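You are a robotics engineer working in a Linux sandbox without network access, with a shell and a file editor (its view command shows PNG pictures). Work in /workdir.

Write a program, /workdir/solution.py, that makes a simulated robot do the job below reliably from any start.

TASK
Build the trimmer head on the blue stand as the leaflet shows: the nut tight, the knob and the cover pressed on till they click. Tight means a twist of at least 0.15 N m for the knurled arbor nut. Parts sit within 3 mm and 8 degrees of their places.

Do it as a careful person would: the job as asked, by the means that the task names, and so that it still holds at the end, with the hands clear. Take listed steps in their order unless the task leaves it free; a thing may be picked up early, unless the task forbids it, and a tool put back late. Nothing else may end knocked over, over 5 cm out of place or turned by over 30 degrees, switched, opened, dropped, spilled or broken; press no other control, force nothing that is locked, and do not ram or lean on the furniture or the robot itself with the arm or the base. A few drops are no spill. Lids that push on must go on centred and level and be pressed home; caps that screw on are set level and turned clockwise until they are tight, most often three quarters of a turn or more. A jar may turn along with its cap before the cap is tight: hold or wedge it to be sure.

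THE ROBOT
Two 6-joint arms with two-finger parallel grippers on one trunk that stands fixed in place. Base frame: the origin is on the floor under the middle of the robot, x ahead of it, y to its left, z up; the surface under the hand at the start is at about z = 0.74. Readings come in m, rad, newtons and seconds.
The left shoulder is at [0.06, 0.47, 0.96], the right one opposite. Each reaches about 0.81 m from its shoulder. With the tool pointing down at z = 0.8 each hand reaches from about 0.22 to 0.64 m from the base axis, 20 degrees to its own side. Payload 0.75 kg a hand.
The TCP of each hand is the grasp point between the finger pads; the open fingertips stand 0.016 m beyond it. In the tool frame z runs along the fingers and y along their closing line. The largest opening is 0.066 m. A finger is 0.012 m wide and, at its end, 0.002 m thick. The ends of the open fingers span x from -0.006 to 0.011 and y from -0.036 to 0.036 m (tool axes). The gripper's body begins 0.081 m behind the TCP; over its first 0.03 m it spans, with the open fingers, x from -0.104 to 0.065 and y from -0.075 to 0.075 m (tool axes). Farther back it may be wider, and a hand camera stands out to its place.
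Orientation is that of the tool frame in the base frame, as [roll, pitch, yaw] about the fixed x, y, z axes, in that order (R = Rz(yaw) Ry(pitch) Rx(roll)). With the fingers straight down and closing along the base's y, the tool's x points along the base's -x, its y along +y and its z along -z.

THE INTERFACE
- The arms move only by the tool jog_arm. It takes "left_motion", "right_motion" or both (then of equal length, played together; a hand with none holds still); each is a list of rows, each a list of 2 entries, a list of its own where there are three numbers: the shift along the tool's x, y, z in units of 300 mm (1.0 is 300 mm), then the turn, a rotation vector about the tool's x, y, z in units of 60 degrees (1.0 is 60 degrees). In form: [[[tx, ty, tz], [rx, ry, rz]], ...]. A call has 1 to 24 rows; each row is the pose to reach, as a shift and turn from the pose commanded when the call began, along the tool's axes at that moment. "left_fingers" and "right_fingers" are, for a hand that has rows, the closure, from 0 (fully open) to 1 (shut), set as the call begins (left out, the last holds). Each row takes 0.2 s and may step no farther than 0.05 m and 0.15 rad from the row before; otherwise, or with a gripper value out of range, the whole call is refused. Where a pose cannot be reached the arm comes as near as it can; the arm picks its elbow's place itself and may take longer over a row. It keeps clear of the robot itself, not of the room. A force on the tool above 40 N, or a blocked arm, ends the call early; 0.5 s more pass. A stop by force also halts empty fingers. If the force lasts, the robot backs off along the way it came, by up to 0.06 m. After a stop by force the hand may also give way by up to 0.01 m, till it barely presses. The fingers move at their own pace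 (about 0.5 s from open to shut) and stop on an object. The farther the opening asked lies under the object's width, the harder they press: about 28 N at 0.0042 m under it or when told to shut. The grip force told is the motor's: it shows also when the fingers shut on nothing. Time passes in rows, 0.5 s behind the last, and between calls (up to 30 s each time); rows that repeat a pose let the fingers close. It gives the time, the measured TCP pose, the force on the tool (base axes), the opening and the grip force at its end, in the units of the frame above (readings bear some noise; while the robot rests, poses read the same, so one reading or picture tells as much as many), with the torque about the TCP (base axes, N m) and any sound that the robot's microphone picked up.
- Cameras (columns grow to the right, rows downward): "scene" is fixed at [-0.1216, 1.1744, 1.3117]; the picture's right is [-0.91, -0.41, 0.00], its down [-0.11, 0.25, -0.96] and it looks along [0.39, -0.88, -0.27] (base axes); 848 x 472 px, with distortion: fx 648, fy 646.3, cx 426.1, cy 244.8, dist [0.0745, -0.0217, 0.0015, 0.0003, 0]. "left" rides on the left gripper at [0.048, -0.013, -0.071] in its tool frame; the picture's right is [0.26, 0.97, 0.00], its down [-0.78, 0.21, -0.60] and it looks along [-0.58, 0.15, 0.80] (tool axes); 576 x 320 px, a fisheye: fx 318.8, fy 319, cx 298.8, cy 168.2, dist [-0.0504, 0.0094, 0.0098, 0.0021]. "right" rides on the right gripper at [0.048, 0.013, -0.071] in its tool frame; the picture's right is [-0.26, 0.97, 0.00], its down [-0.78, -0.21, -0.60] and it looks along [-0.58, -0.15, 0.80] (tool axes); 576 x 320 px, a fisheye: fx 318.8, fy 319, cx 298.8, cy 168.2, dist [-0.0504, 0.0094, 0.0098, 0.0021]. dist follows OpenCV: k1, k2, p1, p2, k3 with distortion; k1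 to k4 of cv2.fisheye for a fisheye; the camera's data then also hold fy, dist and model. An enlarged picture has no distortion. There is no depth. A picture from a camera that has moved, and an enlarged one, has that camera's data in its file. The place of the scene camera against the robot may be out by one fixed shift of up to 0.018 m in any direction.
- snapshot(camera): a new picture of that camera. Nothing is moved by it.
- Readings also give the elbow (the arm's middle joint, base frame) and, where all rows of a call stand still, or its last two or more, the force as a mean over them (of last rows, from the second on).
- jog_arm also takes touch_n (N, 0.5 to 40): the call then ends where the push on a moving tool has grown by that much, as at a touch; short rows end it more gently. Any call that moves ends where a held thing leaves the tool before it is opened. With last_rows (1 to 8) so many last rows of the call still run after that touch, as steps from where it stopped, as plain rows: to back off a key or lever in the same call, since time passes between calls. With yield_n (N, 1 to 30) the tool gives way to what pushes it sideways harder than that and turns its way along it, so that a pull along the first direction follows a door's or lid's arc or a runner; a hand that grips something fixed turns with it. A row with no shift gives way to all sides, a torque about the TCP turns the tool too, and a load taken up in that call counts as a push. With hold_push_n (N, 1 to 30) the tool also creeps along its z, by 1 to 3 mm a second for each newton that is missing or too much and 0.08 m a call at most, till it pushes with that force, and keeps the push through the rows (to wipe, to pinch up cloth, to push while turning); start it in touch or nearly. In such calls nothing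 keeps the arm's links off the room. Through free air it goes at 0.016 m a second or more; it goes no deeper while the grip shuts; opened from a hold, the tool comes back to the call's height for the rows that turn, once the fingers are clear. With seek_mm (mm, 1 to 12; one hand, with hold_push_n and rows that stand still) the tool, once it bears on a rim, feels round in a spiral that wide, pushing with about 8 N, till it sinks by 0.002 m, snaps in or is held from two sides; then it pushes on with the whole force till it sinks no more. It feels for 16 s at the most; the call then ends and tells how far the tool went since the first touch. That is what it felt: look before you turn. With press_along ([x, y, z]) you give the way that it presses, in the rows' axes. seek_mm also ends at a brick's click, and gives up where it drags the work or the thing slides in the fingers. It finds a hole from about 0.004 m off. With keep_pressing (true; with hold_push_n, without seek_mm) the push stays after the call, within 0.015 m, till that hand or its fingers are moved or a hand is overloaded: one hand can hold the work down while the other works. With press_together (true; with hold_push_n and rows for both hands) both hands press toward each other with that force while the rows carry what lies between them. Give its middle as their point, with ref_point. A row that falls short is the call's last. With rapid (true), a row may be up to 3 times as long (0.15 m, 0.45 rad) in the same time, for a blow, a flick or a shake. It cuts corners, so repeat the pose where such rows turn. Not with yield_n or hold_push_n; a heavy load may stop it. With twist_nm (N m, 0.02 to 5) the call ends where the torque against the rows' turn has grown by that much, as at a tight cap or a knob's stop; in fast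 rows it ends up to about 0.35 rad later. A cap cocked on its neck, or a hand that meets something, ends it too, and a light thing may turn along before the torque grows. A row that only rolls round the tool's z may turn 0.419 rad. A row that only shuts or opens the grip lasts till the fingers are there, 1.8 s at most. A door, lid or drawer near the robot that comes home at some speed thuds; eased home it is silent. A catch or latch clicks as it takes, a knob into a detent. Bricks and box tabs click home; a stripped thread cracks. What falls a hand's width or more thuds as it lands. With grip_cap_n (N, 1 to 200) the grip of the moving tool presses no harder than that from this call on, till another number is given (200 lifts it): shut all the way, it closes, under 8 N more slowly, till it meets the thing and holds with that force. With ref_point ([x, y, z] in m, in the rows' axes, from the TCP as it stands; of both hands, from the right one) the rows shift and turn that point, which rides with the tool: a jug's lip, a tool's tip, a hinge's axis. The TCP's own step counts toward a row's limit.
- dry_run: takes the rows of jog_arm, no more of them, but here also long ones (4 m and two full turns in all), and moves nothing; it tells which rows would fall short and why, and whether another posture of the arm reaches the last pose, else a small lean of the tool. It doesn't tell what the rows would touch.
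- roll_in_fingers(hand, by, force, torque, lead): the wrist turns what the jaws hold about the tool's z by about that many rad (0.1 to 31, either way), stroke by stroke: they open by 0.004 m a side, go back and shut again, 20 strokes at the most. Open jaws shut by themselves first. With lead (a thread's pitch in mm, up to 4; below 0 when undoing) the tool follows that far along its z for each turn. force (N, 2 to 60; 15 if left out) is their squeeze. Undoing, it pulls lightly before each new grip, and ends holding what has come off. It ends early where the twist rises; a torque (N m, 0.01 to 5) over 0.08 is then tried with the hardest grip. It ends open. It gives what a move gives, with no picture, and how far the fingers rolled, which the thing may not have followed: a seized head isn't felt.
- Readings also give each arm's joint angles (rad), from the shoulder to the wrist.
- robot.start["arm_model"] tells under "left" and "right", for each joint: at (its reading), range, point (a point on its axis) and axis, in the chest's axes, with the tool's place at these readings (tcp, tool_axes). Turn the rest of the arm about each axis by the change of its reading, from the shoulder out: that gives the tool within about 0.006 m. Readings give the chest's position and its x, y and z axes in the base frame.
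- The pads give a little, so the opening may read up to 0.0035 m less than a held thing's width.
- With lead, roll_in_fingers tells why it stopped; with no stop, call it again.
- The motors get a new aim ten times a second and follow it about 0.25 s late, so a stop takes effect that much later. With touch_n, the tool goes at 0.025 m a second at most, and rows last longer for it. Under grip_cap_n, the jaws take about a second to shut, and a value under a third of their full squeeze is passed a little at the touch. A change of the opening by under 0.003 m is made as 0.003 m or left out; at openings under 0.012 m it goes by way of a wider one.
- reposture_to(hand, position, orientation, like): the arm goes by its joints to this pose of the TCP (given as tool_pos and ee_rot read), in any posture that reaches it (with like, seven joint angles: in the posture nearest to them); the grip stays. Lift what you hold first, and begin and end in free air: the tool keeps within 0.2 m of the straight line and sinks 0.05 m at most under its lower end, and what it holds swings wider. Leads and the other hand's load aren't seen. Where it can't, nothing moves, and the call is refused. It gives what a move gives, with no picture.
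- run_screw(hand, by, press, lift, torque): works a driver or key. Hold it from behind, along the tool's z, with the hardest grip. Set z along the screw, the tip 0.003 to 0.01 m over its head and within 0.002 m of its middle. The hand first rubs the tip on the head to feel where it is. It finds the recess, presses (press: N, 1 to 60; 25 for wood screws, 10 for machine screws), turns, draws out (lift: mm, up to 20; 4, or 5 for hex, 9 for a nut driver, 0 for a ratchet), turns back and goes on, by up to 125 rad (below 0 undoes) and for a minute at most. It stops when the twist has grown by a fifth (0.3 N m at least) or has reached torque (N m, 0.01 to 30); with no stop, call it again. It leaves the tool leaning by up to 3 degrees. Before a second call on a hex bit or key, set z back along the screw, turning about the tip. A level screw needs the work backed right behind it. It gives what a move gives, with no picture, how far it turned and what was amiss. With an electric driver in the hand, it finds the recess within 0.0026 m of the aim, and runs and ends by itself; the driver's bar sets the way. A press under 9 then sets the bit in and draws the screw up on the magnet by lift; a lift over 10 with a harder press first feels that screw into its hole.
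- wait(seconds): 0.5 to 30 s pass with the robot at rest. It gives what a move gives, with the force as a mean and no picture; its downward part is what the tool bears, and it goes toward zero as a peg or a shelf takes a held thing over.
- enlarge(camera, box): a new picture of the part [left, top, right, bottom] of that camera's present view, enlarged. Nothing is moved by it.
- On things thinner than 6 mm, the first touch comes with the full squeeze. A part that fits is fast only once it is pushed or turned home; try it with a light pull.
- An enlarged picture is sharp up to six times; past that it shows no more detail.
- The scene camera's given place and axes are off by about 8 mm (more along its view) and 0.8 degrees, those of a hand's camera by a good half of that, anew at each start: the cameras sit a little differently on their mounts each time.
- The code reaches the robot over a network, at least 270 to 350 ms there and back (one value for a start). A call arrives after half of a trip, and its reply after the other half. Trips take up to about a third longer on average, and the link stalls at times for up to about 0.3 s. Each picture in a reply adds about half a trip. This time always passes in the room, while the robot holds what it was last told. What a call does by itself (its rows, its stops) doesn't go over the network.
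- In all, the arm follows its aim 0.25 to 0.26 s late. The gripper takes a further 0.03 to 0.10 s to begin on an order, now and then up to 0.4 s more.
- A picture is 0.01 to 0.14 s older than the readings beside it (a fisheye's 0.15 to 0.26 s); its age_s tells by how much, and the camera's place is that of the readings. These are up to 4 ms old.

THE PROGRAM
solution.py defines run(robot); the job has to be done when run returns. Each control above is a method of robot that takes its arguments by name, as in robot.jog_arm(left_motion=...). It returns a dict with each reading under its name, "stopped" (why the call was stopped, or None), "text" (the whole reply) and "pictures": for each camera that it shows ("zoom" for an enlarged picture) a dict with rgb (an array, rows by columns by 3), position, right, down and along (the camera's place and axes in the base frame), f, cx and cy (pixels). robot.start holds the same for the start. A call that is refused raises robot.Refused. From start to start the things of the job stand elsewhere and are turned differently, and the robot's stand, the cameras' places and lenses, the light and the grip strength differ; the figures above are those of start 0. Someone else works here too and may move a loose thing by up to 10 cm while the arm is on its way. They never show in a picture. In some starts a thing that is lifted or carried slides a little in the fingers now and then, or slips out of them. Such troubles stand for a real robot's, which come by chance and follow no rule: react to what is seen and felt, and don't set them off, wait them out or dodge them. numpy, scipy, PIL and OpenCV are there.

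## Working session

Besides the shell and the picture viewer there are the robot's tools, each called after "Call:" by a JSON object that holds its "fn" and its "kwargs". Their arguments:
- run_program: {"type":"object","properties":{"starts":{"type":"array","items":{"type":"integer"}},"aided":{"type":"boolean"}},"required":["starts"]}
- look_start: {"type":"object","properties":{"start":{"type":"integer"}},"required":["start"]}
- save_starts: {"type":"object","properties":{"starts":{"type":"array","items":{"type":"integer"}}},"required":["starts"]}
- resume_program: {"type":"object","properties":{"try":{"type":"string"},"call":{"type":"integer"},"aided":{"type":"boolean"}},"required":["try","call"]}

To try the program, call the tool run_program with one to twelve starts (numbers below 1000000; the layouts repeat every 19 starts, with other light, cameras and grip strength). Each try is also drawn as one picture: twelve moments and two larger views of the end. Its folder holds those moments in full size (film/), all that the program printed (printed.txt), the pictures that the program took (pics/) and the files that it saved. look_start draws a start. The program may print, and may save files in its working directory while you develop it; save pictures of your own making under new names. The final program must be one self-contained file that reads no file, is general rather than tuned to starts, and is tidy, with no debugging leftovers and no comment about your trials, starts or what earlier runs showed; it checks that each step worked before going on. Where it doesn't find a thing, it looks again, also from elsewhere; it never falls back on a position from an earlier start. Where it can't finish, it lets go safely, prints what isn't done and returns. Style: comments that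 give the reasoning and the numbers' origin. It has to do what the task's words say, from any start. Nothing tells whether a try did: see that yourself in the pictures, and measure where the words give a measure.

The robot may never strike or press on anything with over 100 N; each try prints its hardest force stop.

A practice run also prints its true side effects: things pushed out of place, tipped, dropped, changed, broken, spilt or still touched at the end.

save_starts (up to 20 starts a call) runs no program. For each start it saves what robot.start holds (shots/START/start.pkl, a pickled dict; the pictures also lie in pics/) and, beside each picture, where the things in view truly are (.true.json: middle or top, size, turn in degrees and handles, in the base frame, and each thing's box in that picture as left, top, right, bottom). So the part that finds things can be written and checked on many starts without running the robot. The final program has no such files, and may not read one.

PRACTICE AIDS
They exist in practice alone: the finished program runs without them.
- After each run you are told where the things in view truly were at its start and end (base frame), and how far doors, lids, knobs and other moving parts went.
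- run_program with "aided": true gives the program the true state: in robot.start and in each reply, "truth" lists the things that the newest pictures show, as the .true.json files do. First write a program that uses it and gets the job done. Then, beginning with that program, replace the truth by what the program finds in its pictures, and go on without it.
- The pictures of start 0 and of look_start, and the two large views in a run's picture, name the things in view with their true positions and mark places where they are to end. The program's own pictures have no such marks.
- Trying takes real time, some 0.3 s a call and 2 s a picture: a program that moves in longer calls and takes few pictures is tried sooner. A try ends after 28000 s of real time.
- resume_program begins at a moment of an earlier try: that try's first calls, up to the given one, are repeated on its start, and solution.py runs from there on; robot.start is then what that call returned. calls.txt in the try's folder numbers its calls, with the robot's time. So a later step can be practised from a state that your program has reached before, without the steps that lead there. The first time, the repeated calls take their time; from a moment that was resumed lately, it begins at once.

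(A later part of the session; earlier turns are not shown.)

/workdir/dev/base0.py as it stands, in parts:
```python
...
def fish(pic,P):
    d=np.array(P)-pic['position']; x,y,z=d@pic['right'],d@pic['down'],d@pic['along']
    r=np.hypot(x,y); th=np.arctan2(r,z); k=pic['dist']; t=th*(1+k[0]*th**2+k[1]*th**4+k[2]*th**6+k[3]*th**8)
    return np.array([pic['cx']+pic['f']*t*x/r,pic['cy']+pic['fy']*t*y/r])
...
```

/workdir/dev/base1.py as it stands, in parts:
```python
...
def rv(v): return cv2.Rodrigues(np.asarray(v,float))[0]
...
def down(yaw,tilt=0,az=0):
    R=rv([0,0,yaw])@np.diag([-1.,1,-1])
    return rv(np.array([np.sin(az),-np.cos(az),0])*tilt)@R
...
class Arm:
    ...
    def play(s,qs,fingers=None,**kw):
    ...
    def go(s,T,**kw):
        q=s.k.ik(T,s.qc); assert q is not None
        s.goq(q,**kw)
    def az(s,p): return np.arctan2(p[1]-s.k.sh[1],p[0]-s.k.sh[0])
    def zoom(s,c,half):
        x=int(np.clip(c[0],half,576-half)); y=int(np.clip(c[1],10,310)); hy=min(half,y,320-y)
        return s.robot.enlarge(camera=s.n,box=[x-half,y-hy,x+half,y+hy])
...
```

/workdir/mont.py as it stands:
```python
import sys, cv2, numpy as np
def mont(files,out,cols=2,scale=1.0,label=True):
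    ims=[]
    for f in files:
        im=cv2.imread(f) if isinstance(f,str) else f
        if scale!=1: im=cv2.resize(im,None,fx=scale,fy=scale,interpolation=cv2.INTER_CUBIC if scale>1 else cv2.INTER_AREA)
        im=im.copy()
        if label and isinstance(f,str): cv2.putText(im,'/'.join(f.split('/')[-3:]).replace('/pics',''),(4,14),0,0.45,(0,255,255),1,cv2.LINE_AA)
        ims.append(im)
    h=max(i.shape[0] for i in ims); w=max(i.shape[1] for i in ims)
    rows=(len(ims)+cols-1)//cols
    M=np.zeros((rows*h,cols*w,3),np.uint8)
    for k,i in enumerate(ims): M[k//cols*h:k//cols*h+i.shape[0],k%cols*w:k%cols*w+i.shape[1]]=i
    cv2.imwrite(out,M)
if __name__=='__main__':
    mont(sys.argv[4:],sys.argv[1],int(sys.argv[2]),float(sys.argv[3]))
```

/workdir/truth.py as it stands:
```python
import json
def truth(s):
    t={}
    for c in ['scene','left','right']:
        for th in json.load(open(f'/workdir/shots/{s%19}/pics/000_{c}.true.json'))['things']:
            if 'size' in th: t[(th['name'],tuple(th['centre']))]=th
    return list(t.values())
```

```bash
cd /workdir; mkdir -p src; cat > src/00_head.py <<'E'
"""Builds the trimmer head on the blue stand.

The leaflet's order: housing on the stand's key, washer, nut, two eyelets, spring,
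spool, knob, cover.

The arms read their pose several degrees wrong and their joints stick, while the fits
have about a millimetre of play. So each part has an edge model that is fitted to
enlarged pictures of the hand cameras, and each grasp and each fit is steered by where
part, fingers and seat lie to one another in such pictures.

Poses are 4 x 4 matrices in metres and radians; the part models are in millimetres.
"""
import cv2
import numpy as np
from scipy.spatial.transform import Rotation

MM = 1e-3
DEG = np.pi / 180
UP = np.array([0.0, 0.0, 1.0])


class Trouble(Exception):
    """A step did not work out; the text says what was seen or felt."""


# ----------------------------------------------------------------------------- poses

def rot(v):
    """Rotation matrix of a rotation vector."""
    return cv2.Rodrigues(np.asarray(v, float))[0]


def rotvec(R):
    return Rotation.from_matrix(R).as_rotvec()


def pose(R=None, p=(0, 0, 0)):
    T = np.eye(4)
    T[:3, 3] = p
    if R is not None:
        T[:3, :3] = R
    return T


def inv(T):
    return pose(T[:3, :3].T, -T[:3, :3].T @ T[:3, 3])


def apply(T, points):
    return np.asarray(points) @ T[:3, :3].T + T[:3, 3]


def shift(x=0.0, y=0.0, z=0.0):
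    return pose(None, (x, y, z))


def spin(angle):
    return pose(rot(UP * angle))


def norm(v):
    return float(np.linalg.norm(v))


def unit(v):
    return np.asarray(v, float) / max(norm(v), 1e-12)


def wrap(angle, period=2 * np.pi):
    return (angle + period / 2) % period - period / 2


def between(a, b):
    """The angle between two directions."""
    return float(np.arccos(np.clip(unit(a) @ unit(b), -1, 1)))


def swing(a, b):
    """The least rotation that takes direction a to direction b."""
    return rot(unit(np.cross(a, b)) * between(a, b))


def heading(v):
    return float(np.arctan2(v[1], v[0]))


def flat(angle):
    return np.array([np.cos(angle), np.sin(angle), 0.0])


def nudged(T, d):
    """T shifted by d[:3] and turned about its own origin by d[3:], both in outer axes."""
    return pose(rot(d[3:]) @ T[:3, :3], T[:3, 3] + d[:3])


def gap(A, B):
    """The d for which nudged(A, d) is B."""
    return np.r_[B[:3, 3] - A[:3, 3], rotvec(B[:3, :3] @ A[:3, :3].T)]

E
cat > src/10_shape.py <<'E'

# ----------------------------------------------------------------------- part models

class Shape:
    """The edges that a part shows in a picture, and the solids that hide edges (mm)."""

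    def __init__(self, name, spacing, fold=0):
        self.name = name
        self.spacing = spacing      # between the sampled points of an edge
        self.fold = fold            # how often it repeats round its z; 0 for a round part
        self.points = np.zeros((0, 3))
        self.tangents = np.zeros((0, 3))
        self.walls, self.tubes, self.boxes, self.cuts = [], [], [], []

    def _add(self, points, tangents):
        self.points = np.vstack([self.points, points])
        self.tangents = np.vstack([self.tangents, tangents])

    def ring(self, r, z, keep=None):
        n = max(12, int(2 * np.pi * round(r) / self.spacing))
        a = (np.arange(n) + 0.5) * 2 * np.pi / n
        if keep:
            a = a[keep(a)]
        self._add(np.c_[r * np.cos(a), r * np.sin(a), np.full(len(a), z)],
                  np.c_[-np.sin(a), np.cos(a), np.zeros(len(a))])

    def line(self, a, b):
        a, b = np.array(a, float), np.array(b, float)
        n = max(2, int(round(norm(b - a)) / self.spacing))
        self._add(a + np.outer((np.arange(n) + 0.5) / n, b - a), np.tile(unit(b - a), (n, 1)))

    def path(self, corners):
        for a, b in zip(corners, corners[1:]):
            self.line(a, b)

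    def wall(self, r, z0, z1):
        """A cylinder wall, whose two outlines depend on where it is seen from."""
        self.walls.append((r, z0, z1))

    def edges(self, eye):
        """Edge points and their directions for a camera at eye (part frame, mm)."""
        points, tangents = [self.points], [self.tangents]
        for r, z0, z1 in self.walls:
            if norm(eye[:2]) > 1.15 * r:
                n = max(2, int(round(z1 - z0) / self.spacing))
                z = z0 + (np.arange(n) + 0.5) / n * (z1 - z0)
                for side in (-1, 1):
                    a = heading(eye) + side * np.arccos(r / norm(eye[:2]))
                    points.append(r * flat(a) + np.outer(z, UP))
                    tangents.append(np.tile(UP, (n, 1)))
        return np.vstack(points), np.vstack(tangents)

    def holds(self, P, grow=0.0):
        """Which points (part frame, mm) lie in the part, grown by so much."""
        r, z = np.hypot(P[..., 0], P[..., 1]), P[..., 2]
        inside = np.zeros(r.shape, bool)
        for r0, r1, z0, z1 in self.tubes:
            inside |= (r >= r0 - grow * (r0 > 0)) & (r < r1 + grow) & (z > z0 - grow) & (z < z1 + grow)
        for lo, hi in self.boxes:
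            inside |= ((P > np.array(lo) - grow) & (P < np.array(hi) + grow)).all(-1)
        for lo, hi in self.cuts:
            inside &= ~((P > np.array(lo) + grow) & (P < np.array(hi) - grow)).all(-1)
        return inside

E
cat > src/20_fit.py <<'E'

# ---------------------------------------------------------------------- edge fitting

class View:
    """An enlarged (pinhole) picture; eye is the camera's pose: x right, y down, z along."""

    def __init__(self, picture, eye):
        self.rgb = np.ascontiguousarray(picture["rgb"])
        self.f, self.centre = picture["f"], np.array([picture["cx"], picture["cy"]])
        self.eye = eye
        self.size = self.rgb.shape[0]
        # On a log scale an edge in the shade or on the black spool counts like one in the light.
        self.log = np.log(self.rgb.astype(np.float32) + 25)
        self._slopes, self._maps = {}, None

    def project(self, points):
        c = apply(inv(self.eye), points)
        return self.centre + self.f * c[..., :2] / np.maximum(c[..., 2:], 1e-3)

    def ray(self, uv):
        return self.eye[:3, :3] @ unit(np.r_[(np.asarray(uv) - self.centre) / self.f, 1])

    def on_plane(self, uv, z):
        ray = self.ray(uv)
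        return self.eye[:3, 3] + ray * (z - self.eye[2, 3]) / min(ray[2], -1e-3)

    def shows(self, uv, margin=4):
        return ((uv > margin) & (uv < self.size - 1 - margin)).all(-1)

    def slopes(self, blur):
        """The picture's gradients, and the strength that grain alone gives them."""
        if blur not in self._slopes:
            soft = cv2.GaussianBlur(self.log, (0, 0), blur)
            gx = cv2.Sobel(soft, cv2.CV_32F, 1, 0, scale=1 / 8)
            gy = cv2.Sobel(soft, cv2.CV_32F, 0, 1, scale=1 / 8)
            grain = float(np.median(np.linalg.norm(gx[::4, ::4], axis=2)))
            self._slopes[blur] = gx, gy, grain
        return self._slopes[blur]

    def crossings(self, uv, normals, reach):
        """Up to six edges along each normal: their offsets (px) and how clear they are (0 to 1)."""
        gx, gy, grain = self.slopes(1.0)
        t = np.arange(-reach - 1, reach + 2)
        along = np.c_[-normals[:, 1], normals[:, 0]]
        sx = sy = 0
        for side in (-2.0, 0.0, 2.0):   # a short stretch of the edge averages the grain out
            at = (uv + side * along)[:, None] + t[None, :, None] * normals[:, None]
            at = at.astype(np.float32)
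            sx = sx + cv2.remap(gx, at, None, cv2.INTER_LINEAR) / 3
            sy = sy + cv2.remap(gy, at, None, cv2.INTER_LINEAR) / 3
        nx, ny = normals[:, 0, None, None], normals[:, 1, None, None]
        across = np.linalg.norm(sx * nx + sy * ny, axis=2)
        askew = np.linalg.norm(sy * nx - sx * ny, axis=2)
        a, b, c = across[:, :-2], across[:, 1:-1], across[:, 2:]
        strength = np.where((b >= a) & (b > c), np.maximum(b - 2 * askew[:, 1:-1], 0), 0)
        offset = t[1:-1] + 0.5 * (a - c) / np.minimum(a - 2 * b + c, -1e-9)
        best = np.argsort(-strength, axis=1)[:, :6]
        strength = np.take_along_axis(strength, best, 1)
        level = 0.008 + 1.5 * grain
        return np.take_along_axis(offset, best, 1), strength ** 2 / (strength ** 2 + level ** 2)

    def maps(self):
        """For 12 directions of an edge's normal, at a quarter size: is such an edge near?"""
        if self._maps is None:
            gx, gy, grain = self.slopes(1.5)
            xx, yy, xy = (gx * gx).sum(2), (gy * gy).sum(2), (gx * gy).sum(2)
            angle = 0.5 * np.arctan2(2 * xy, xx - yy)
            strength = np.sqrt(xx + yy)
            grid = np.mgrid[:self.size, :self.size][::-1].astype(np.float32)
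            step = np.array([np.cos(angle), np.sin(angle)])
            ridge = np.ones(strength.shape, bool)
            for side in (-1, 1):
                ridge &= strength >= cv2.remap(strength, *(grid + side * step), cv2.INTER_LINEAR)
            clear = ridge * strength ** 2 / (strength ** 2 + (0.012 + 2 * grain) ** 2)
            n = self.size // 4
            self._maps = []
            for k in range(12):
                like = np.exp(-0.5 * (wrap(angle - k * np.pi / 12, np.pi) / 0.2) ** 2)
                small = (clear * like)[:4 * n, :4 * n].reshape(n, 4, n, 4).max((1, 3)).astype(np.float32)
                near = cv2.dilate(small, np.ones((3, 3)))
                far = cv2.dilate(small, np.ones((5, 5)))
                self._maps.append(0.3 * small + 0.4 * near + 0.3 * far)
        return self._maps


RAY_STEPS = np.r_[np.arange(0.7, 12, 0.7), np.arange(12, 100, 1.8)]   # mm; no wall is under 2 mm


def seen_edges(view, shape, T, screens=()):
    """The edge points of shape at T that neither it nor a screen (shape, pose) hides."""
    eye = apply(inv(T), view.eye[:3, 3]) / MM
    P, D = shape.edges(eye)
    keep = view.shows(view.project(apply(T, P * MM)))
    P, D = P[keep], D[keep]
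    toward = (eye - P) / np.linalg.norm(eye - P, axis=1, keepdims=True)
    rays = P[:, None] + RAY_STEPS[None, :, None] * toward[:, None]
    # An edge that points at the camera shrinks to a dot.
    hidden = shape.holds(rays, -0.25).any(1) | (np.abs((D * toward).sum(1)) > 0.97)
    for other, at in screens:
        hidden |= other.holds(apply(inv(at) @ T, rays * MM) / MM, 0.3).any(1)
    return P[~hidden] * MM, D[~hidden]


def outline(view, T, P, D):
    uv = view.project(apply(T, P))
    d = view.project(apply(T, P + 1e-4 * D)) - uv
    d /= np.maximum(np.linalg.norm(d, axis=1, keepdims=True), 1e-9)
    return uv, np.c_[-d[:, 1], d[:, 0]]


class Fit:
    """A fitted pose, the share of the model's edges that the picture bears out, and the
    information matrix (1 / covariance) of the pose."""

    def __init__(self, T, score=0.0, count=0, info=None):
        self.T, self.score, self.count, self.info = T, score, count, info


def firmness(shift_sd, tilt_sd, turn_sd, axis=UP):
    """Information matrix of a pose known to these spreads; turn is about axis."""
    along = np.outer(axis, axis)
    info = np.zeros((6, 6))
    info[:3, :3] = np.eye(3) / np.square(shift_sd)
    info[3:, 3:] = (np.eye(3) - along) / tilt_sd ** 2 + along / turn_sd ** 2
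    return info


def refine(view, shape, T, prior, screens=(), reaches=(14, 7, 4, 3), anchor=None):
    """Gauss-Newton on the distances between the model's edges and the picture's."""
    anchor = T if anchor is None else anchor
    fit = Fit(T)
    for reach in reaches:
        P, D = seen_edges(view, shape, T, screens)
        if len(P) < 12:
            return Fit(T)
        uv, normals = outline(view, T, P, D)
        offsets, clear = view.crossings(uv, normals, reach)
        for spread in (reach / 2, reach / 2.6, reach / 3.3):
            W = apply(T, P)
            c = apply(inv(view.eye), W)
            pull = np.c_[normals, -(normals * c[:, :2]).sum(1) / c[:, 2]] * (view.f / c[:, 2:])
            pull = pull @ view.eye[:3, :3].T
            J = np.c_[pull, np.cross(W - T[:3, 3], pull)]
            miss = offsets - ((view.project(W) - uv) * normals).sum(1)[:, None]
            like = clear * np.exp(-0.5 * (miss / spread) ** 2)
            pick = like.argmax(1)[:, None]
            miss, like = np.take_along_axis(miss, pick, 1)[:, 0], np.take_along_axis(like, pick, 1)[:, 0]
            # Neighbouring points share their errors, so each counts as 2.5 spreads unsure.
            w = like / (2.5 * spread) ** 2
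            info = J.T @ (w[:, None] * J)
            T = nudged(T, np.linalg.solve(info + prior, J.T @ (w * miss) + prior @ gap(T, anchor)))
        fit = Fit(T, float((clear * np.exp(-0.5 * ((offsets - ((view.project(apply(T, P)) - uv)
                  * normals).sum(1)[:, None]) / 1.3) ** 2)).max(1).mean()), len(P), info)
    return fit


def slide(view, shape, T, radius, screens=()):
    """Shifts the model's outline over the picture by up to radius (m); gives the best
    match and the pose moved there, across the line of sight."""
    P, D = seen_edges(view, shape, T, screens)
    if len(P) < 12:
        return 0.0, T
    step = max(1, len(P) // 130)
    uv, normals = outline(view, T, P[::step], D[::step])
    depth = apply(inv(view.eye), T[:3, 3])[2]
    n = int(min(radius * view.f / depth / 4, 60)) + 1
    maps = view.maps()
    key = ("padded", n)
    if key not in view._slopes:
        view._slopes[key] = np.pad(np.array(maps), ((0, 0), (n, n), (n, n)))
    padded = view._slopes[key]
    bins = np.round(np.arctan2(normals[:, 1], normals[:, 0]) / np.pi * 12).astype(int) % 12
    total = np.zeros((2 * n + 1, 2 * n + 1), np.float32)
    for (x, y), k in zip((uv // 4).astype(int), bins):
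        total += padded[k, y:y + 2 * n + 1, x:x + 2 * n + 1]
    y, x = np.unravel_index(total.argmax(), total.shape)
    move = view.eye[:3, :2] @ np.array([x - n, y - n]) * 4 * depth / view.f
    return float(total[y, x]) / len(uv), pose(T[:3, :3], T[:3, 3] + move)


def search(view, shape, guesses, radius, prior, screens=(), tries=4):
    """The best fit near any of the guessed poses."""
    slid = sorted((slide(view, shape, T, radius, screens) for T in guesses), key=lambda s: -s[0])
    fits = [refine(view, shape, T, prior, screens) for _, T in slid[:tries]]
    return max(fits, key=lambda fit: fit.score)

E
cat > dv.py <<'E'
"""dev helpers"""
import glob,json,pickle,cv2,numpy as np,sys,time
np.set_printoptions(precision=4,suppress=True,linewidth=170)
from mont import mont
from truth import truth
def load_src(upto='99'):
    g={}
    src=''.join(open(f).read() for f in sorted(glob.glob('/workdir/src/*.py')) if f.split('/')[-1][:2]<=upto)
    open('/tmp/src_all.py','w').write(src)
    exec(compile(src,'/tmp/src_all.py','exec'),g); return g
globals().update({k:v for k,v in load_src().items() if not k.startswith('__')})
def pic(path):
    d=json.load(open(path.replace('.png','.json'))); d['rgb']=cv2.imread(path)[:,:,::-1].copy(); return d
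def eye_of(d):
    return pose(Rotation.from_matrix(np.array([d['right'],d['down'],d['along']]).T).as_matrix(),d['position'])
def view(run,n):
    d=pic(glob.glob(f'/workdir/runs/{run}*/pics/{n:03d}_zoom.png')[0]); return View(d,eye_of(d))
def draw(v,items,scale=1,text='',gain=1):
    im=cv2.resize(np.clip(v.rgb[:,:,::-1].astype(float)*gain,0,255).astype(np.uint8),None,fx=scale,fy=scale,interpolation=cv2.INTER_CUBIC)
    for it in items:
        sh,T=it[:2]; sc=it[2] if len(it)>2 else ()
        P,D=seen_edges(v,sh,T,sc)
        if not len(P): continue
        uv,n=outline(v,T,P,D); o,c=v.crossings(uv,n,3); ok=(c*np.exp(-.5*(o/1.3)**2)).max(1)>.4
        for p,k in zip(uv,ok): cv2.circle(im,tuple(np.round(((p+.5)*scale-.5)*8).astype(int)),10,(0,255,0) if k else (0,0,255),-1,cv2.LINE_AA,3)
    cv2.putText(im,text,(4,16),0,.5,(0,255,255),1,cv2.LINE_AA)
    return im
def shape_fit(make,par,obs,free=None,rounds=(6,4,3,3),screens=None):
    """obs: list of [view,T]; fits dimensions and poses together"""
    from scipy.optimize import least_squares
    par=dict(par); free=free or list(par)
    for reach in rounds:
        sh=make(**par); data=[]
        for i,ob in enumerate(obs):
            v,T=ob[:2]; sc=ob[2] if len(ob)>2 else ()
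            T=ob[1]=refine(v,sh,T,firmness(.02,.2,.2 if sh.fold else 1e-3,T[:3,2]),sc,(reach,3)).T
            eye=apply(inv(T),v.eye[:3,3])/MM; P,D=sh.edges(eye); Pv,_=seen_edges(v,sh,T,sc)
            idx=np.array([np.abs(P*MM-p).sum(1).argmin() for p in Pv])
            uv,n=outline(v,T,P[idx]*MM,D[idx]); o,c=v.crossings(uv,n,reach)
            like=c*np.exp(-.5*(o/(reach/2))**2); k=like.argmax(1); r=np.arange(len(k))
            dP=[]
            for f in free:
                p2=dict(par); p2[f]+=1e-4; P2=make(**p2).edges(eye)[0]
                dP.append((P2-P)[idx]/1e-4 if len(P2)==len(P) else 0*P[idx])
            data.append((v,T,P[idx],np.array(dP),uv+n*o[r,k][:,None],n,np.sqrt(like[r,k])))
        m=len(free)
        def res(x):
            out=[x[:m]*.3]
            for i,(v,T,P,dP,tg,n,w) in enumerate(data):
                d=x[m+6*i:m+6*i+6]; Q=P+np.tensordot(x[:m],dP,1)
                out+=[((v.project(apply(nudged(T,d*1e-3),Q*MM))-tg)*n).sum(1)*w,d*1e-3]
            return np.concatenate(out)
        s=least_squares(res,np.zeros(m+6*len(obs)),loss='soft_l1',f_scale=.7)
        for f,d in zip(free,s.x): par[f]+=d
        for i,ob in enumerate(obs): ob[1]=nudged(ob[1],s.x[m+6*i:m+6*i+6]*1e-3)
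    sd=np.sqrt(np.diag(np.linalg.pinv(s.jac.T@s.jac)))[:m]
    print(', '.join(f'{f}={par[f]:.2f}(±{e:.2f})' for f,e in zip(free,sd)))
    return par
E
cat > t1.py <<'E'
from dv import *
def stand(R=65,rc=63,z1=10,z2=12,rh=20,rhc=19.5,zh=28,kx=10,ky=5.5,zk=31.5,rs=4,zs=51.5):
    s=Shape('stand',2.5,2)
    s.ring(R,0);s.ring(R,z1);s.ring(rc,z2);s.ring(rh,z2);s.ring(rhc,zh);s.wall(rh,z2,zh-.5)
    s.spacing=1.2
    s.ring(rs,zs)
    c=[(kx,ky),(-kx,ky),(-kx,-ky),(kx,-ky),(kx,ky)]
    s.path([(x,y,zk) for x,y in c]); s.path([(x,y,zh) for x,y in c])
    s.tubes=[(0,R,0,z1),(0,rc,0,z2),(0,rhc,0,zh),(0,5,0,zs-1),(0,rs,0,zs)]; s.boxes=[((-kx,-ky,0),(kx,ky,zk))]
    return s
import inspect
def defaults(f): return {k:v.default for k,v in inspect.signature(f).parameters.items()}
if __name__=='__main__':
    obs=[];ims=[]
    for n in (7,11,16,21):
        v=view('004',n); t=time.time()
        f=search(v,stand(),[pose(rot(UP*a),[.344,.032,.74]) for a in (0,np.pi/2)],.02,firmness(.02,.1,.1)); print(f.score,time.time()-t,f.T[:3,3],rotvec(f.T[:3,:3])/DEG)
        obs.append([v,f.T]); ims.append(draw(v,[(stand(),f.T)]))
    mont(ims,'v/a.png',2)
E
python3 t1.py
```

```text
0.4592851756262024 0.19216680526733398 [0.3339 0.0299 0.745 ] [-1.7955  1.4209 -1.8189]
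0.5779988696359928 0.18074750900268555 [0.341  0.0382 0.746 ] [ 0.0459  1.9605 88.4384]
0.2019305456258609 0.16153836250305176 [0.3349 0.0315 0.7374] [-0.69   -0.8653  1.5276]
0.27846710275851794 0.16572308540344238 [0.3437 0.0379 0.7403] [0.891  0.7318 2.1148]
```

View /workdir/v/a.png

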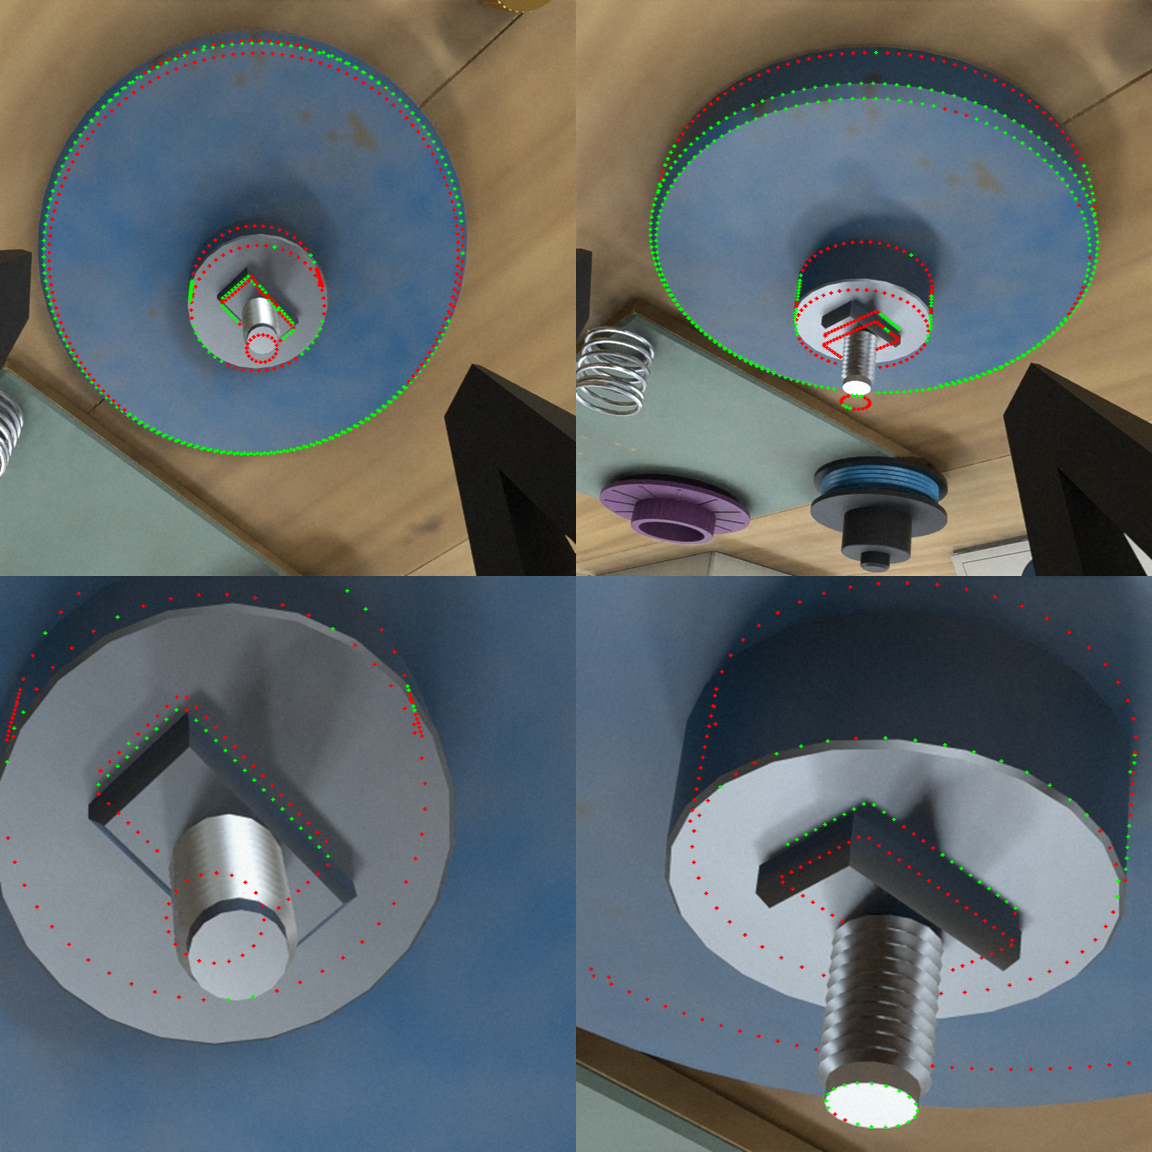

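```bash
cd /workdir
cat > dev/collect.py <<'E'
def proj(A,c):
    cam=pose(np.array([[.26,.97,0],[-.78,.21,-.6],[-.58,.15,.8]]).T,[.048,-.013,-.071]) if A.n=='left' else pose(np.array([[-.26,.97,0],[-.78,-.21,-.6],[-.58,-.15,.8]]).T,[.048,.013,-.071])
    x,y,z=(inv(A.T@cam)@np.r_[c,1])[:3]; r=np.hypot(x,y); th=np.arctan2(r,z); t=th*(1-.0504*th**2+.0094*th**4+.0098*th**6)
    return np.array([298.8+318.8*t*x/r,168.2+319*t*y/r]),np.sqrt(x*x+y*y+z*z)
def run(robot):
    L,Rr=Arm(robot,'left'),Arm(robot,'right'); data=[]; rng=np.random.default_rng(int(robot.start['left_tool_pos'][0]*1e4))
    truth={}
    def upd(r):
        seen={}
        for t in r.get('truth') or []:
            k=t['name'].split()[-1]; seen.setdefault(k,[]).append(t)
        for k,v in seen.items():
            if k!='eyelet' or len(v)==2 or k not in truth: truth[k]=v
    upd(robot.start)
    def shot(A,name,i,rad):
        c=np.array(truth[name][i]['centre']); u,d=proj(A,c)
        r=A.zoom(u,int(max(48,rad/d*320+14))); p=r['pictures']['zoom']; upd(r)
        data.append(dict(name=name,arm=A.n,pic={k:(v if k!='rgb' else cv2.imencode('.png',v)[1]) for k,v in p.items()},T=A.T,q=A.q,qc=A.qc,qr=A.qr,truth=truth[name][i],w=A.w))
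    def shots(A,name,rad,d,n,i=0,yr=1.2):
        for k in range(n):
            for tr in range(200):
                c=np.array(truth[name][i]['centre']); az=A.az(c); yw=az+rng.uniform(-yr,yr)
                R=down(yw,np.radians(rng.uniform(-22,28)),yw)@rv([rng.uniform(-.15,.15),0,0])
                cam=np.array([.048,-.013 if A.n=='left' else .013,-.071]); al=rv([0,.2,0])@np.array([-.58,.15 if A.n=='left' else -.15,.8])
                p=c-R@(cam+al*d*rng.uniform(1,1.15)); W=p-R[:,2]*.2
                if np.linalg.norm(W-A.k.sh)<.59 and p[2]>.82: break
            else: return
            A.go(pose(R,p)); shot(A,name,i,rad)
    def fingers(A,p):
        A.go(pose(down(A.az(p)),p))
        for cl in (0,.25,.5,.75,1,0):
            A.play([A.qc]*4,fingers=cl)
            for half,cy in ((150,190),(288,160)) if cl in (0,.5) else ((110,170),):
                p=A.zoom((300,cy),half)['pictures']['zoom']
                data.append(dict(name='fingers',arm=A.n,pic={k:(v if k!='rgb' else cv2.imencode('.png',v)[1]) for k,v in p.items()},T=A.T,w=A.w))
    Rr.go(pose(down(.6),[.25,-.35,1.0]))
    fingers(L,[.25,.2,.9])
    shots(L,'stand',.07,.19,14,yr=1.8); shots(L,'stand',.028,.17,4)
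    shots(L,'housing',.055,.19,7); shots(L,'washer',.018,.15,4); shots(L,'nut',.012,.15,4); shots(L,'eyelet',.012,.15,4,0); shots(L,'eyelet',.012,.15,4,1)
    L.go(pose(down(-.6),[.25,.35,1.0]))
    fingers(Rr,[.25,-.2,.9])
    shots(Rr,'stand',.07,.19,14,yr=1.8)
    shots(Rr,'spring',.02,.16,5); shots(Rr,'knob',.025,.16,5); shots(Rr,'spool',.045,.19,5); shots(Rr,'cover',.052,.19,5)
    pickle.dump((data,robot.start['arm_model']),open('data.pkl','wb'))
E
cat dev/base1.py dev/collect.py > solution.py
```

```text
(no output)
```

Call:
{"fn": "run_program", "kwargs": {"starts": [11,18,0], "aided": true}}

```text
start 11: the program ran to its end; ended at 477 s after 206 calls; force stops 0; side effects: none; picture: runs/007_start11/film.png
truly, at the start (base frame, m): arbor stand middle [0.349, -0.038, 0.766], turned 19.0 degrees; head housing middle [0.422, 0.274, 0.77], turned 1.0 degrees; line eyelet middle [0.483, 0.053, 0.745], turned -174.0 degrees; line eyelet middle [0.328, 0.128, 0.759], turned 114.0 degrees; clamp washer middle [0.308, 0.233, 0.758], turned -85.0 degrees; bump spring middle [0.321, -0.259, 0.763], turned -119.0 degrees; wound line spool middle [0.406, -0.185, 0.774], turned 140.0 degrees; knurled arbor nut middle [0.399, 0.149, 0.757], turned -152.0 degrees; bump knob middle [0.325, -0.377, 0.76], turned -179.0 degrees; head cover middle [0.447, -0.328, 0.761], turned -87.0 degrees; spool board middle [0.409, -0.278, 0.744], turned -87.0 degrees; housing board middle [0.371, 0.178, 0.748], turned -85.0 degrees; trimmer head leaflet middle [0.655, -0.031, 0.873], turned -88.0 degrees
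truly, at the end (base frame, m): arbor stand middle [0.349, -0.038, 0.766], turned 19.0 degrees; head housing middle [0.422, 0.274, 0.77], turned 1.0 degrees; line eyelet middle [0.483, 0.053, 0.745], turned -174.0 degrees; line eyelet middle [0.328, 0.128, 0.759], turned 114.0 degrees; clamp washer middle [0.308, 0.233, 0.758], turned -85.0 degrees; bump spring middle [0.321, -0.259, 0.763], turned -119.0 degrees; wound line spool middle [0.406, -0.185, 0.774], turned 140.0 degrees; knurled arbor nut middle [0.317, 0.157, 0.757], turned -151.0 degrees; bump knob middle [0.325, -0.377, 0.76], turned -179.0 degrees; head cover middle [0.447, -0.328, 0.761], turned -87.0 degrees; spool board middle [0.409, -0.278, 0.744], turned -87.0 degrees; housing board middle [0.371, 0.178, 0.748], turned -85.0 degrees; trimmer head leaflet middle [0.655, -0.031, 0.873], turned -88.0 degrees; green work t-shirt middle [0.72, -0.537, 0.8], its own corners (two of the hem, then the upper outer ends) [[0.747, -0.45, 0.747], [0.733, -0.491, 0.746], [0.669, -0.466, 0.763], [0.685, -0.459, 0.746]], the middle of its top edge [0.714, -0.556, 0.841], 10% lying open; small laundry basket middle [0.717, -0.544, 0.785], turned -85.0 degrees

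start 18: the program ran to its end; ended at 517 s after 216 calls; force stops 0; side effects: none; picture: runs/007_start18/film.png
truly, at the start (base frame, m): arbor stand middle [0.386, -0.009, 0.766], turned 12.0 degrees; head housing middle [0.463, 0.306, 0.77], turned -178.0 degrees; line eyelet middle [0.469, 0.193, 0.759], turned 48.0 degrees; line eyelet middle [0.394, 0.125, 0.75], turned -139.0 degrees; clamp washer middle [0.315, 0.297, 0.758], turned -77.0 degrees; bump spring middle [0.496, -0.2, 0.763], turned 139.0 degrees; wound line spool middle [0.534, -0.09, 0.774], turned 180.0 degrees; knurled arbor nut middle [0.337, 0.154, 0.757], turned -36.0 degrees; bump knob middle [0.412, -0.224, 0.76], turned 168.0 degrees; head cover middle [0.556, -0.294, 0.761], turned 127.0 degrees; housing board middle [0.384, 0.251, 0.748], turned -77.0 degrees; spool board middle [0.484, -0.198, 0.744], turned -77.0 degrees; trimmer head leaflet middle [0.699, 0.051, 0.873], turned -75.0 degrees
truly, at the end (base frame, m): arbor stand middle [0.386, -0.009, 0.766], turned 12.0 degrees; head housing middle [0.463, 0.306, 0.77], turned -178.0 degrees; line eyelet middle [0.469, 0.193, 0.759], turned 48.0 degrees; line eyelet middle [0.394, 0.125, 0.75], turned -139.0 degrees; clamp washer middle [0.315, 0.297, 0.758], turned -77.0 degrees; bump spring middle [0.496, -0.2, 0.763], turned 139.0 degrees; wound line spool middle [0.534, -0.09, 0.774], turned 180.0 degrees; knurled arbor nut middle [0.337, 0.154, 0.757], turned -36.0 degrees; bump knob middle [0.412, -0.224, 0.76], turned 168.0 degrees; head cover middle [0.556, -0.294, 0.761], turned 127.0 degrees; spool board middle [0.484, -0.198, 0.744], turned -77.0 degrees; green work t-shirt middle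 [0.823, -0.413, 0.8], its own corners (two of the hem, then the upper outer ends) [[0.838, -0.323, 0.747], [0.83, -0.366, 0.746], [0.763, -0.349, 0.763], [0.778, -0.34, 0.746]], the middle of its top edge [0.819, -0.432, 0.841], 10% lying open; small laundry basket middle [0.82, -0.42, 0.785], turned -77.0 degrees; housing board middle [0.384, 0.251, 0.748], turned -77.0 degrees; trimmer head leaflet middle [0.699, 0.051, 0.873], turned -75.0 degrees

start 0: the program ran to its end; ended at 480 s after 206 calls; force stops 0; side effects: none; picture: runs/007_start0/film.png
truly, at the start (base frame, m): arbor stand middle [0.446, 0.033, 0.766], turned -2.0 degrees; head housing middle [0.525, 0.275, 0.77], turned -133.0 degrees; line eyelet middle [0.324, 0.24, 0.745], turned 158.0 degrees; line eyelet middle [0.327, 0.016, 0.75], turned -173.0 degrees; clamp washer middle [0.43, 0.35, 0.758], turned -114.0 degrees; bump spring middle [0.346, -0.144, 0.763], turned 82.0 degrees; wound line spool middle [0.445, -0.172, 0.774], turned 46.0 degrees; knurled arbor nut middle [0.449, 0.172, 0.757], turned -102.0 degrees; bump knob middle [0.287, -0.103, 0.757], turned -65.0 degrees; head cover middle [0.413, -0.292, 0.761], turned -100.0 degrees; housing board middle [0.458, 0.272, 0.748], turned -114.0 degrees; spool board middle [0.376, -0.194, 0.744], turned -97.0 degrees
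truly, at the end (base frame, m): arbor stand middle [0.446, 0.033, 0.766], turned -2.0 degrees; head housing middle [0.525, 0.275, 0.77], turned -133.0 degrees; line eyelet middle [0.324, 0.24, 0.745], turned 158.0 degrees; line eyelet middle [0.327, 0.016, 0.75], turned -173.0 degrees; clamp washer middle [0.43, 0.35, 0.758], turned -114.0 degrees; bump spring middle [0.346, -0.144, 0.763], turned 82.0 degrees; wound line spool middle [0.445, -0.172, 0.774], turned 46.0 degrees; knurled arbor nut middle [0.449, 0.172, 0.757], turned -102.0 degrees; bump knob middle [0.287, -0.103, 0.757], turned -65.0 degrees; head cover middle [0.413, -0.292, 0.761], turned -100.0 degrees; spool board middle [0.376, -0.194, 0.744], turned -97.0 degrees; green work t-shirt middle [0.611, -0.506, 0.8], its own corners (two of the hem, then the upper outer ends) [[0.656, -0.427, 0.747], [0.633, -0.465, 0.746], [0.577, -0.426, 0.763], [0.594, -0.423, 0.746]], the middle of its top edge [0.601, -0.524, 0.841], 10% lying open; small laundry basket middle [0.606, -0.513, 0.785], turned -97.0 degrees; housing board middle [0.458, 0.272, 0.748], turned -114.0 degrees; trimmer head leaflet middle [0.694, -0.038, 0.873], turned -93.0 degrees
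```

```bash
cd /workdir; cat >> dv.py <<'E'
import inspect
def defaults(f): return {k:v.default for k,v in inspect.signature(f).parameters.items()}
def dataset(name,runs='007'):
    out=[]
    for f in sorted(glob.glob(f'/workdir/runs/{runs}_*/data.pkl')):
        data,model=pickle.load(open(f,'rb'))
        for d in data:
            if d['name']==name:
                p=dict(d['pic']); p['rgb']=cv2.imdecode(p['rgb'],1); d['v']=View(p,eye_of(p)); d['run']=f.split('/')[-2]; d['model']=model; out.append(d)
    return out
def tpose(t,h):
    return pose(rot(UP*t['yaw']*DEG),np.array(t['centre'])-[0,0,h*MM/2])
E
cat > t2.py <<'E'
from t1 import *
D=dataset('stand'); print(len(D))
par=defaults(stand); par.update(z1=12,z2=14,zh=26.5,zk=30,zs=49,kx=11,ky=5.5)
obs=[]
for d in D[:14]+D[32:46]:
    f=search(d['v'],stand(**par),[tpose(d['truth'],52)],.025,firmness(.02,.1,.1)); obs.append([d['v'],f.T]); print('%.2f'%f.score,end=' ')
par=shape_fit(stand,par,obs,[k for k in par if k not in('R',)],(9,6,4,3))
obs2=[]
for d in D[14:18]+D[46:50]:
    f=search(d['v'],stand(**par),[tpose(d['truth'],52)@shift(z=z) for z in(-.006,0,.006)],.025,firmness(.02,.1,.1)); obs2.append([d['v'],f.T]); print('%.2f'%f.score,end=' ')
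par=shape_fit(stand,par,obs+obs2,[k for k in par if k not in('R',)],(6,4,3))
mont([draw(v,[(stand(**par),T)]) for v,T in obs[:2]+obs2[:4]],'v/a.png',3)
E
python3 t2.py
```

```text
96
0.75 0.74 0.76 0.72 0.67 0.57 0.73 0.72 0.49 0.49 0.73 0.54 0.76 0.50 0.47 0.70 0.74 0.77 0.73 0.46 0.75 0.66 0.69 0.53 0.42 0.73 0.64 0.76 rc=63.07(±0.01), z1=11.92(±0.04), z2=13.98(±0.04), rh=20.62(±0.01), rhc=20.46(±0.01), zh=27.12(±0.04), kx=10.93(±0.02), ky=5.78(±0.02), zk=31.06(±0.07), rs=3.86(±0.02), zs=48.91(±0.05)
0.71 0.70 0.78 0.73 0.70 0.60 0.68 0.58 rc=63.07(±0.01), z1=11.93(±0.04), z2=13.97(±0.04), rh=20.60(±0.01), rhc=20.51(±0.01), zh=27.14(±0.04), kx=10.72(±0.02), ky=5.74(±0.01), zk=31.32(±0.05), rs=3.91(±0.01), zs=48.90(±0.04)
```

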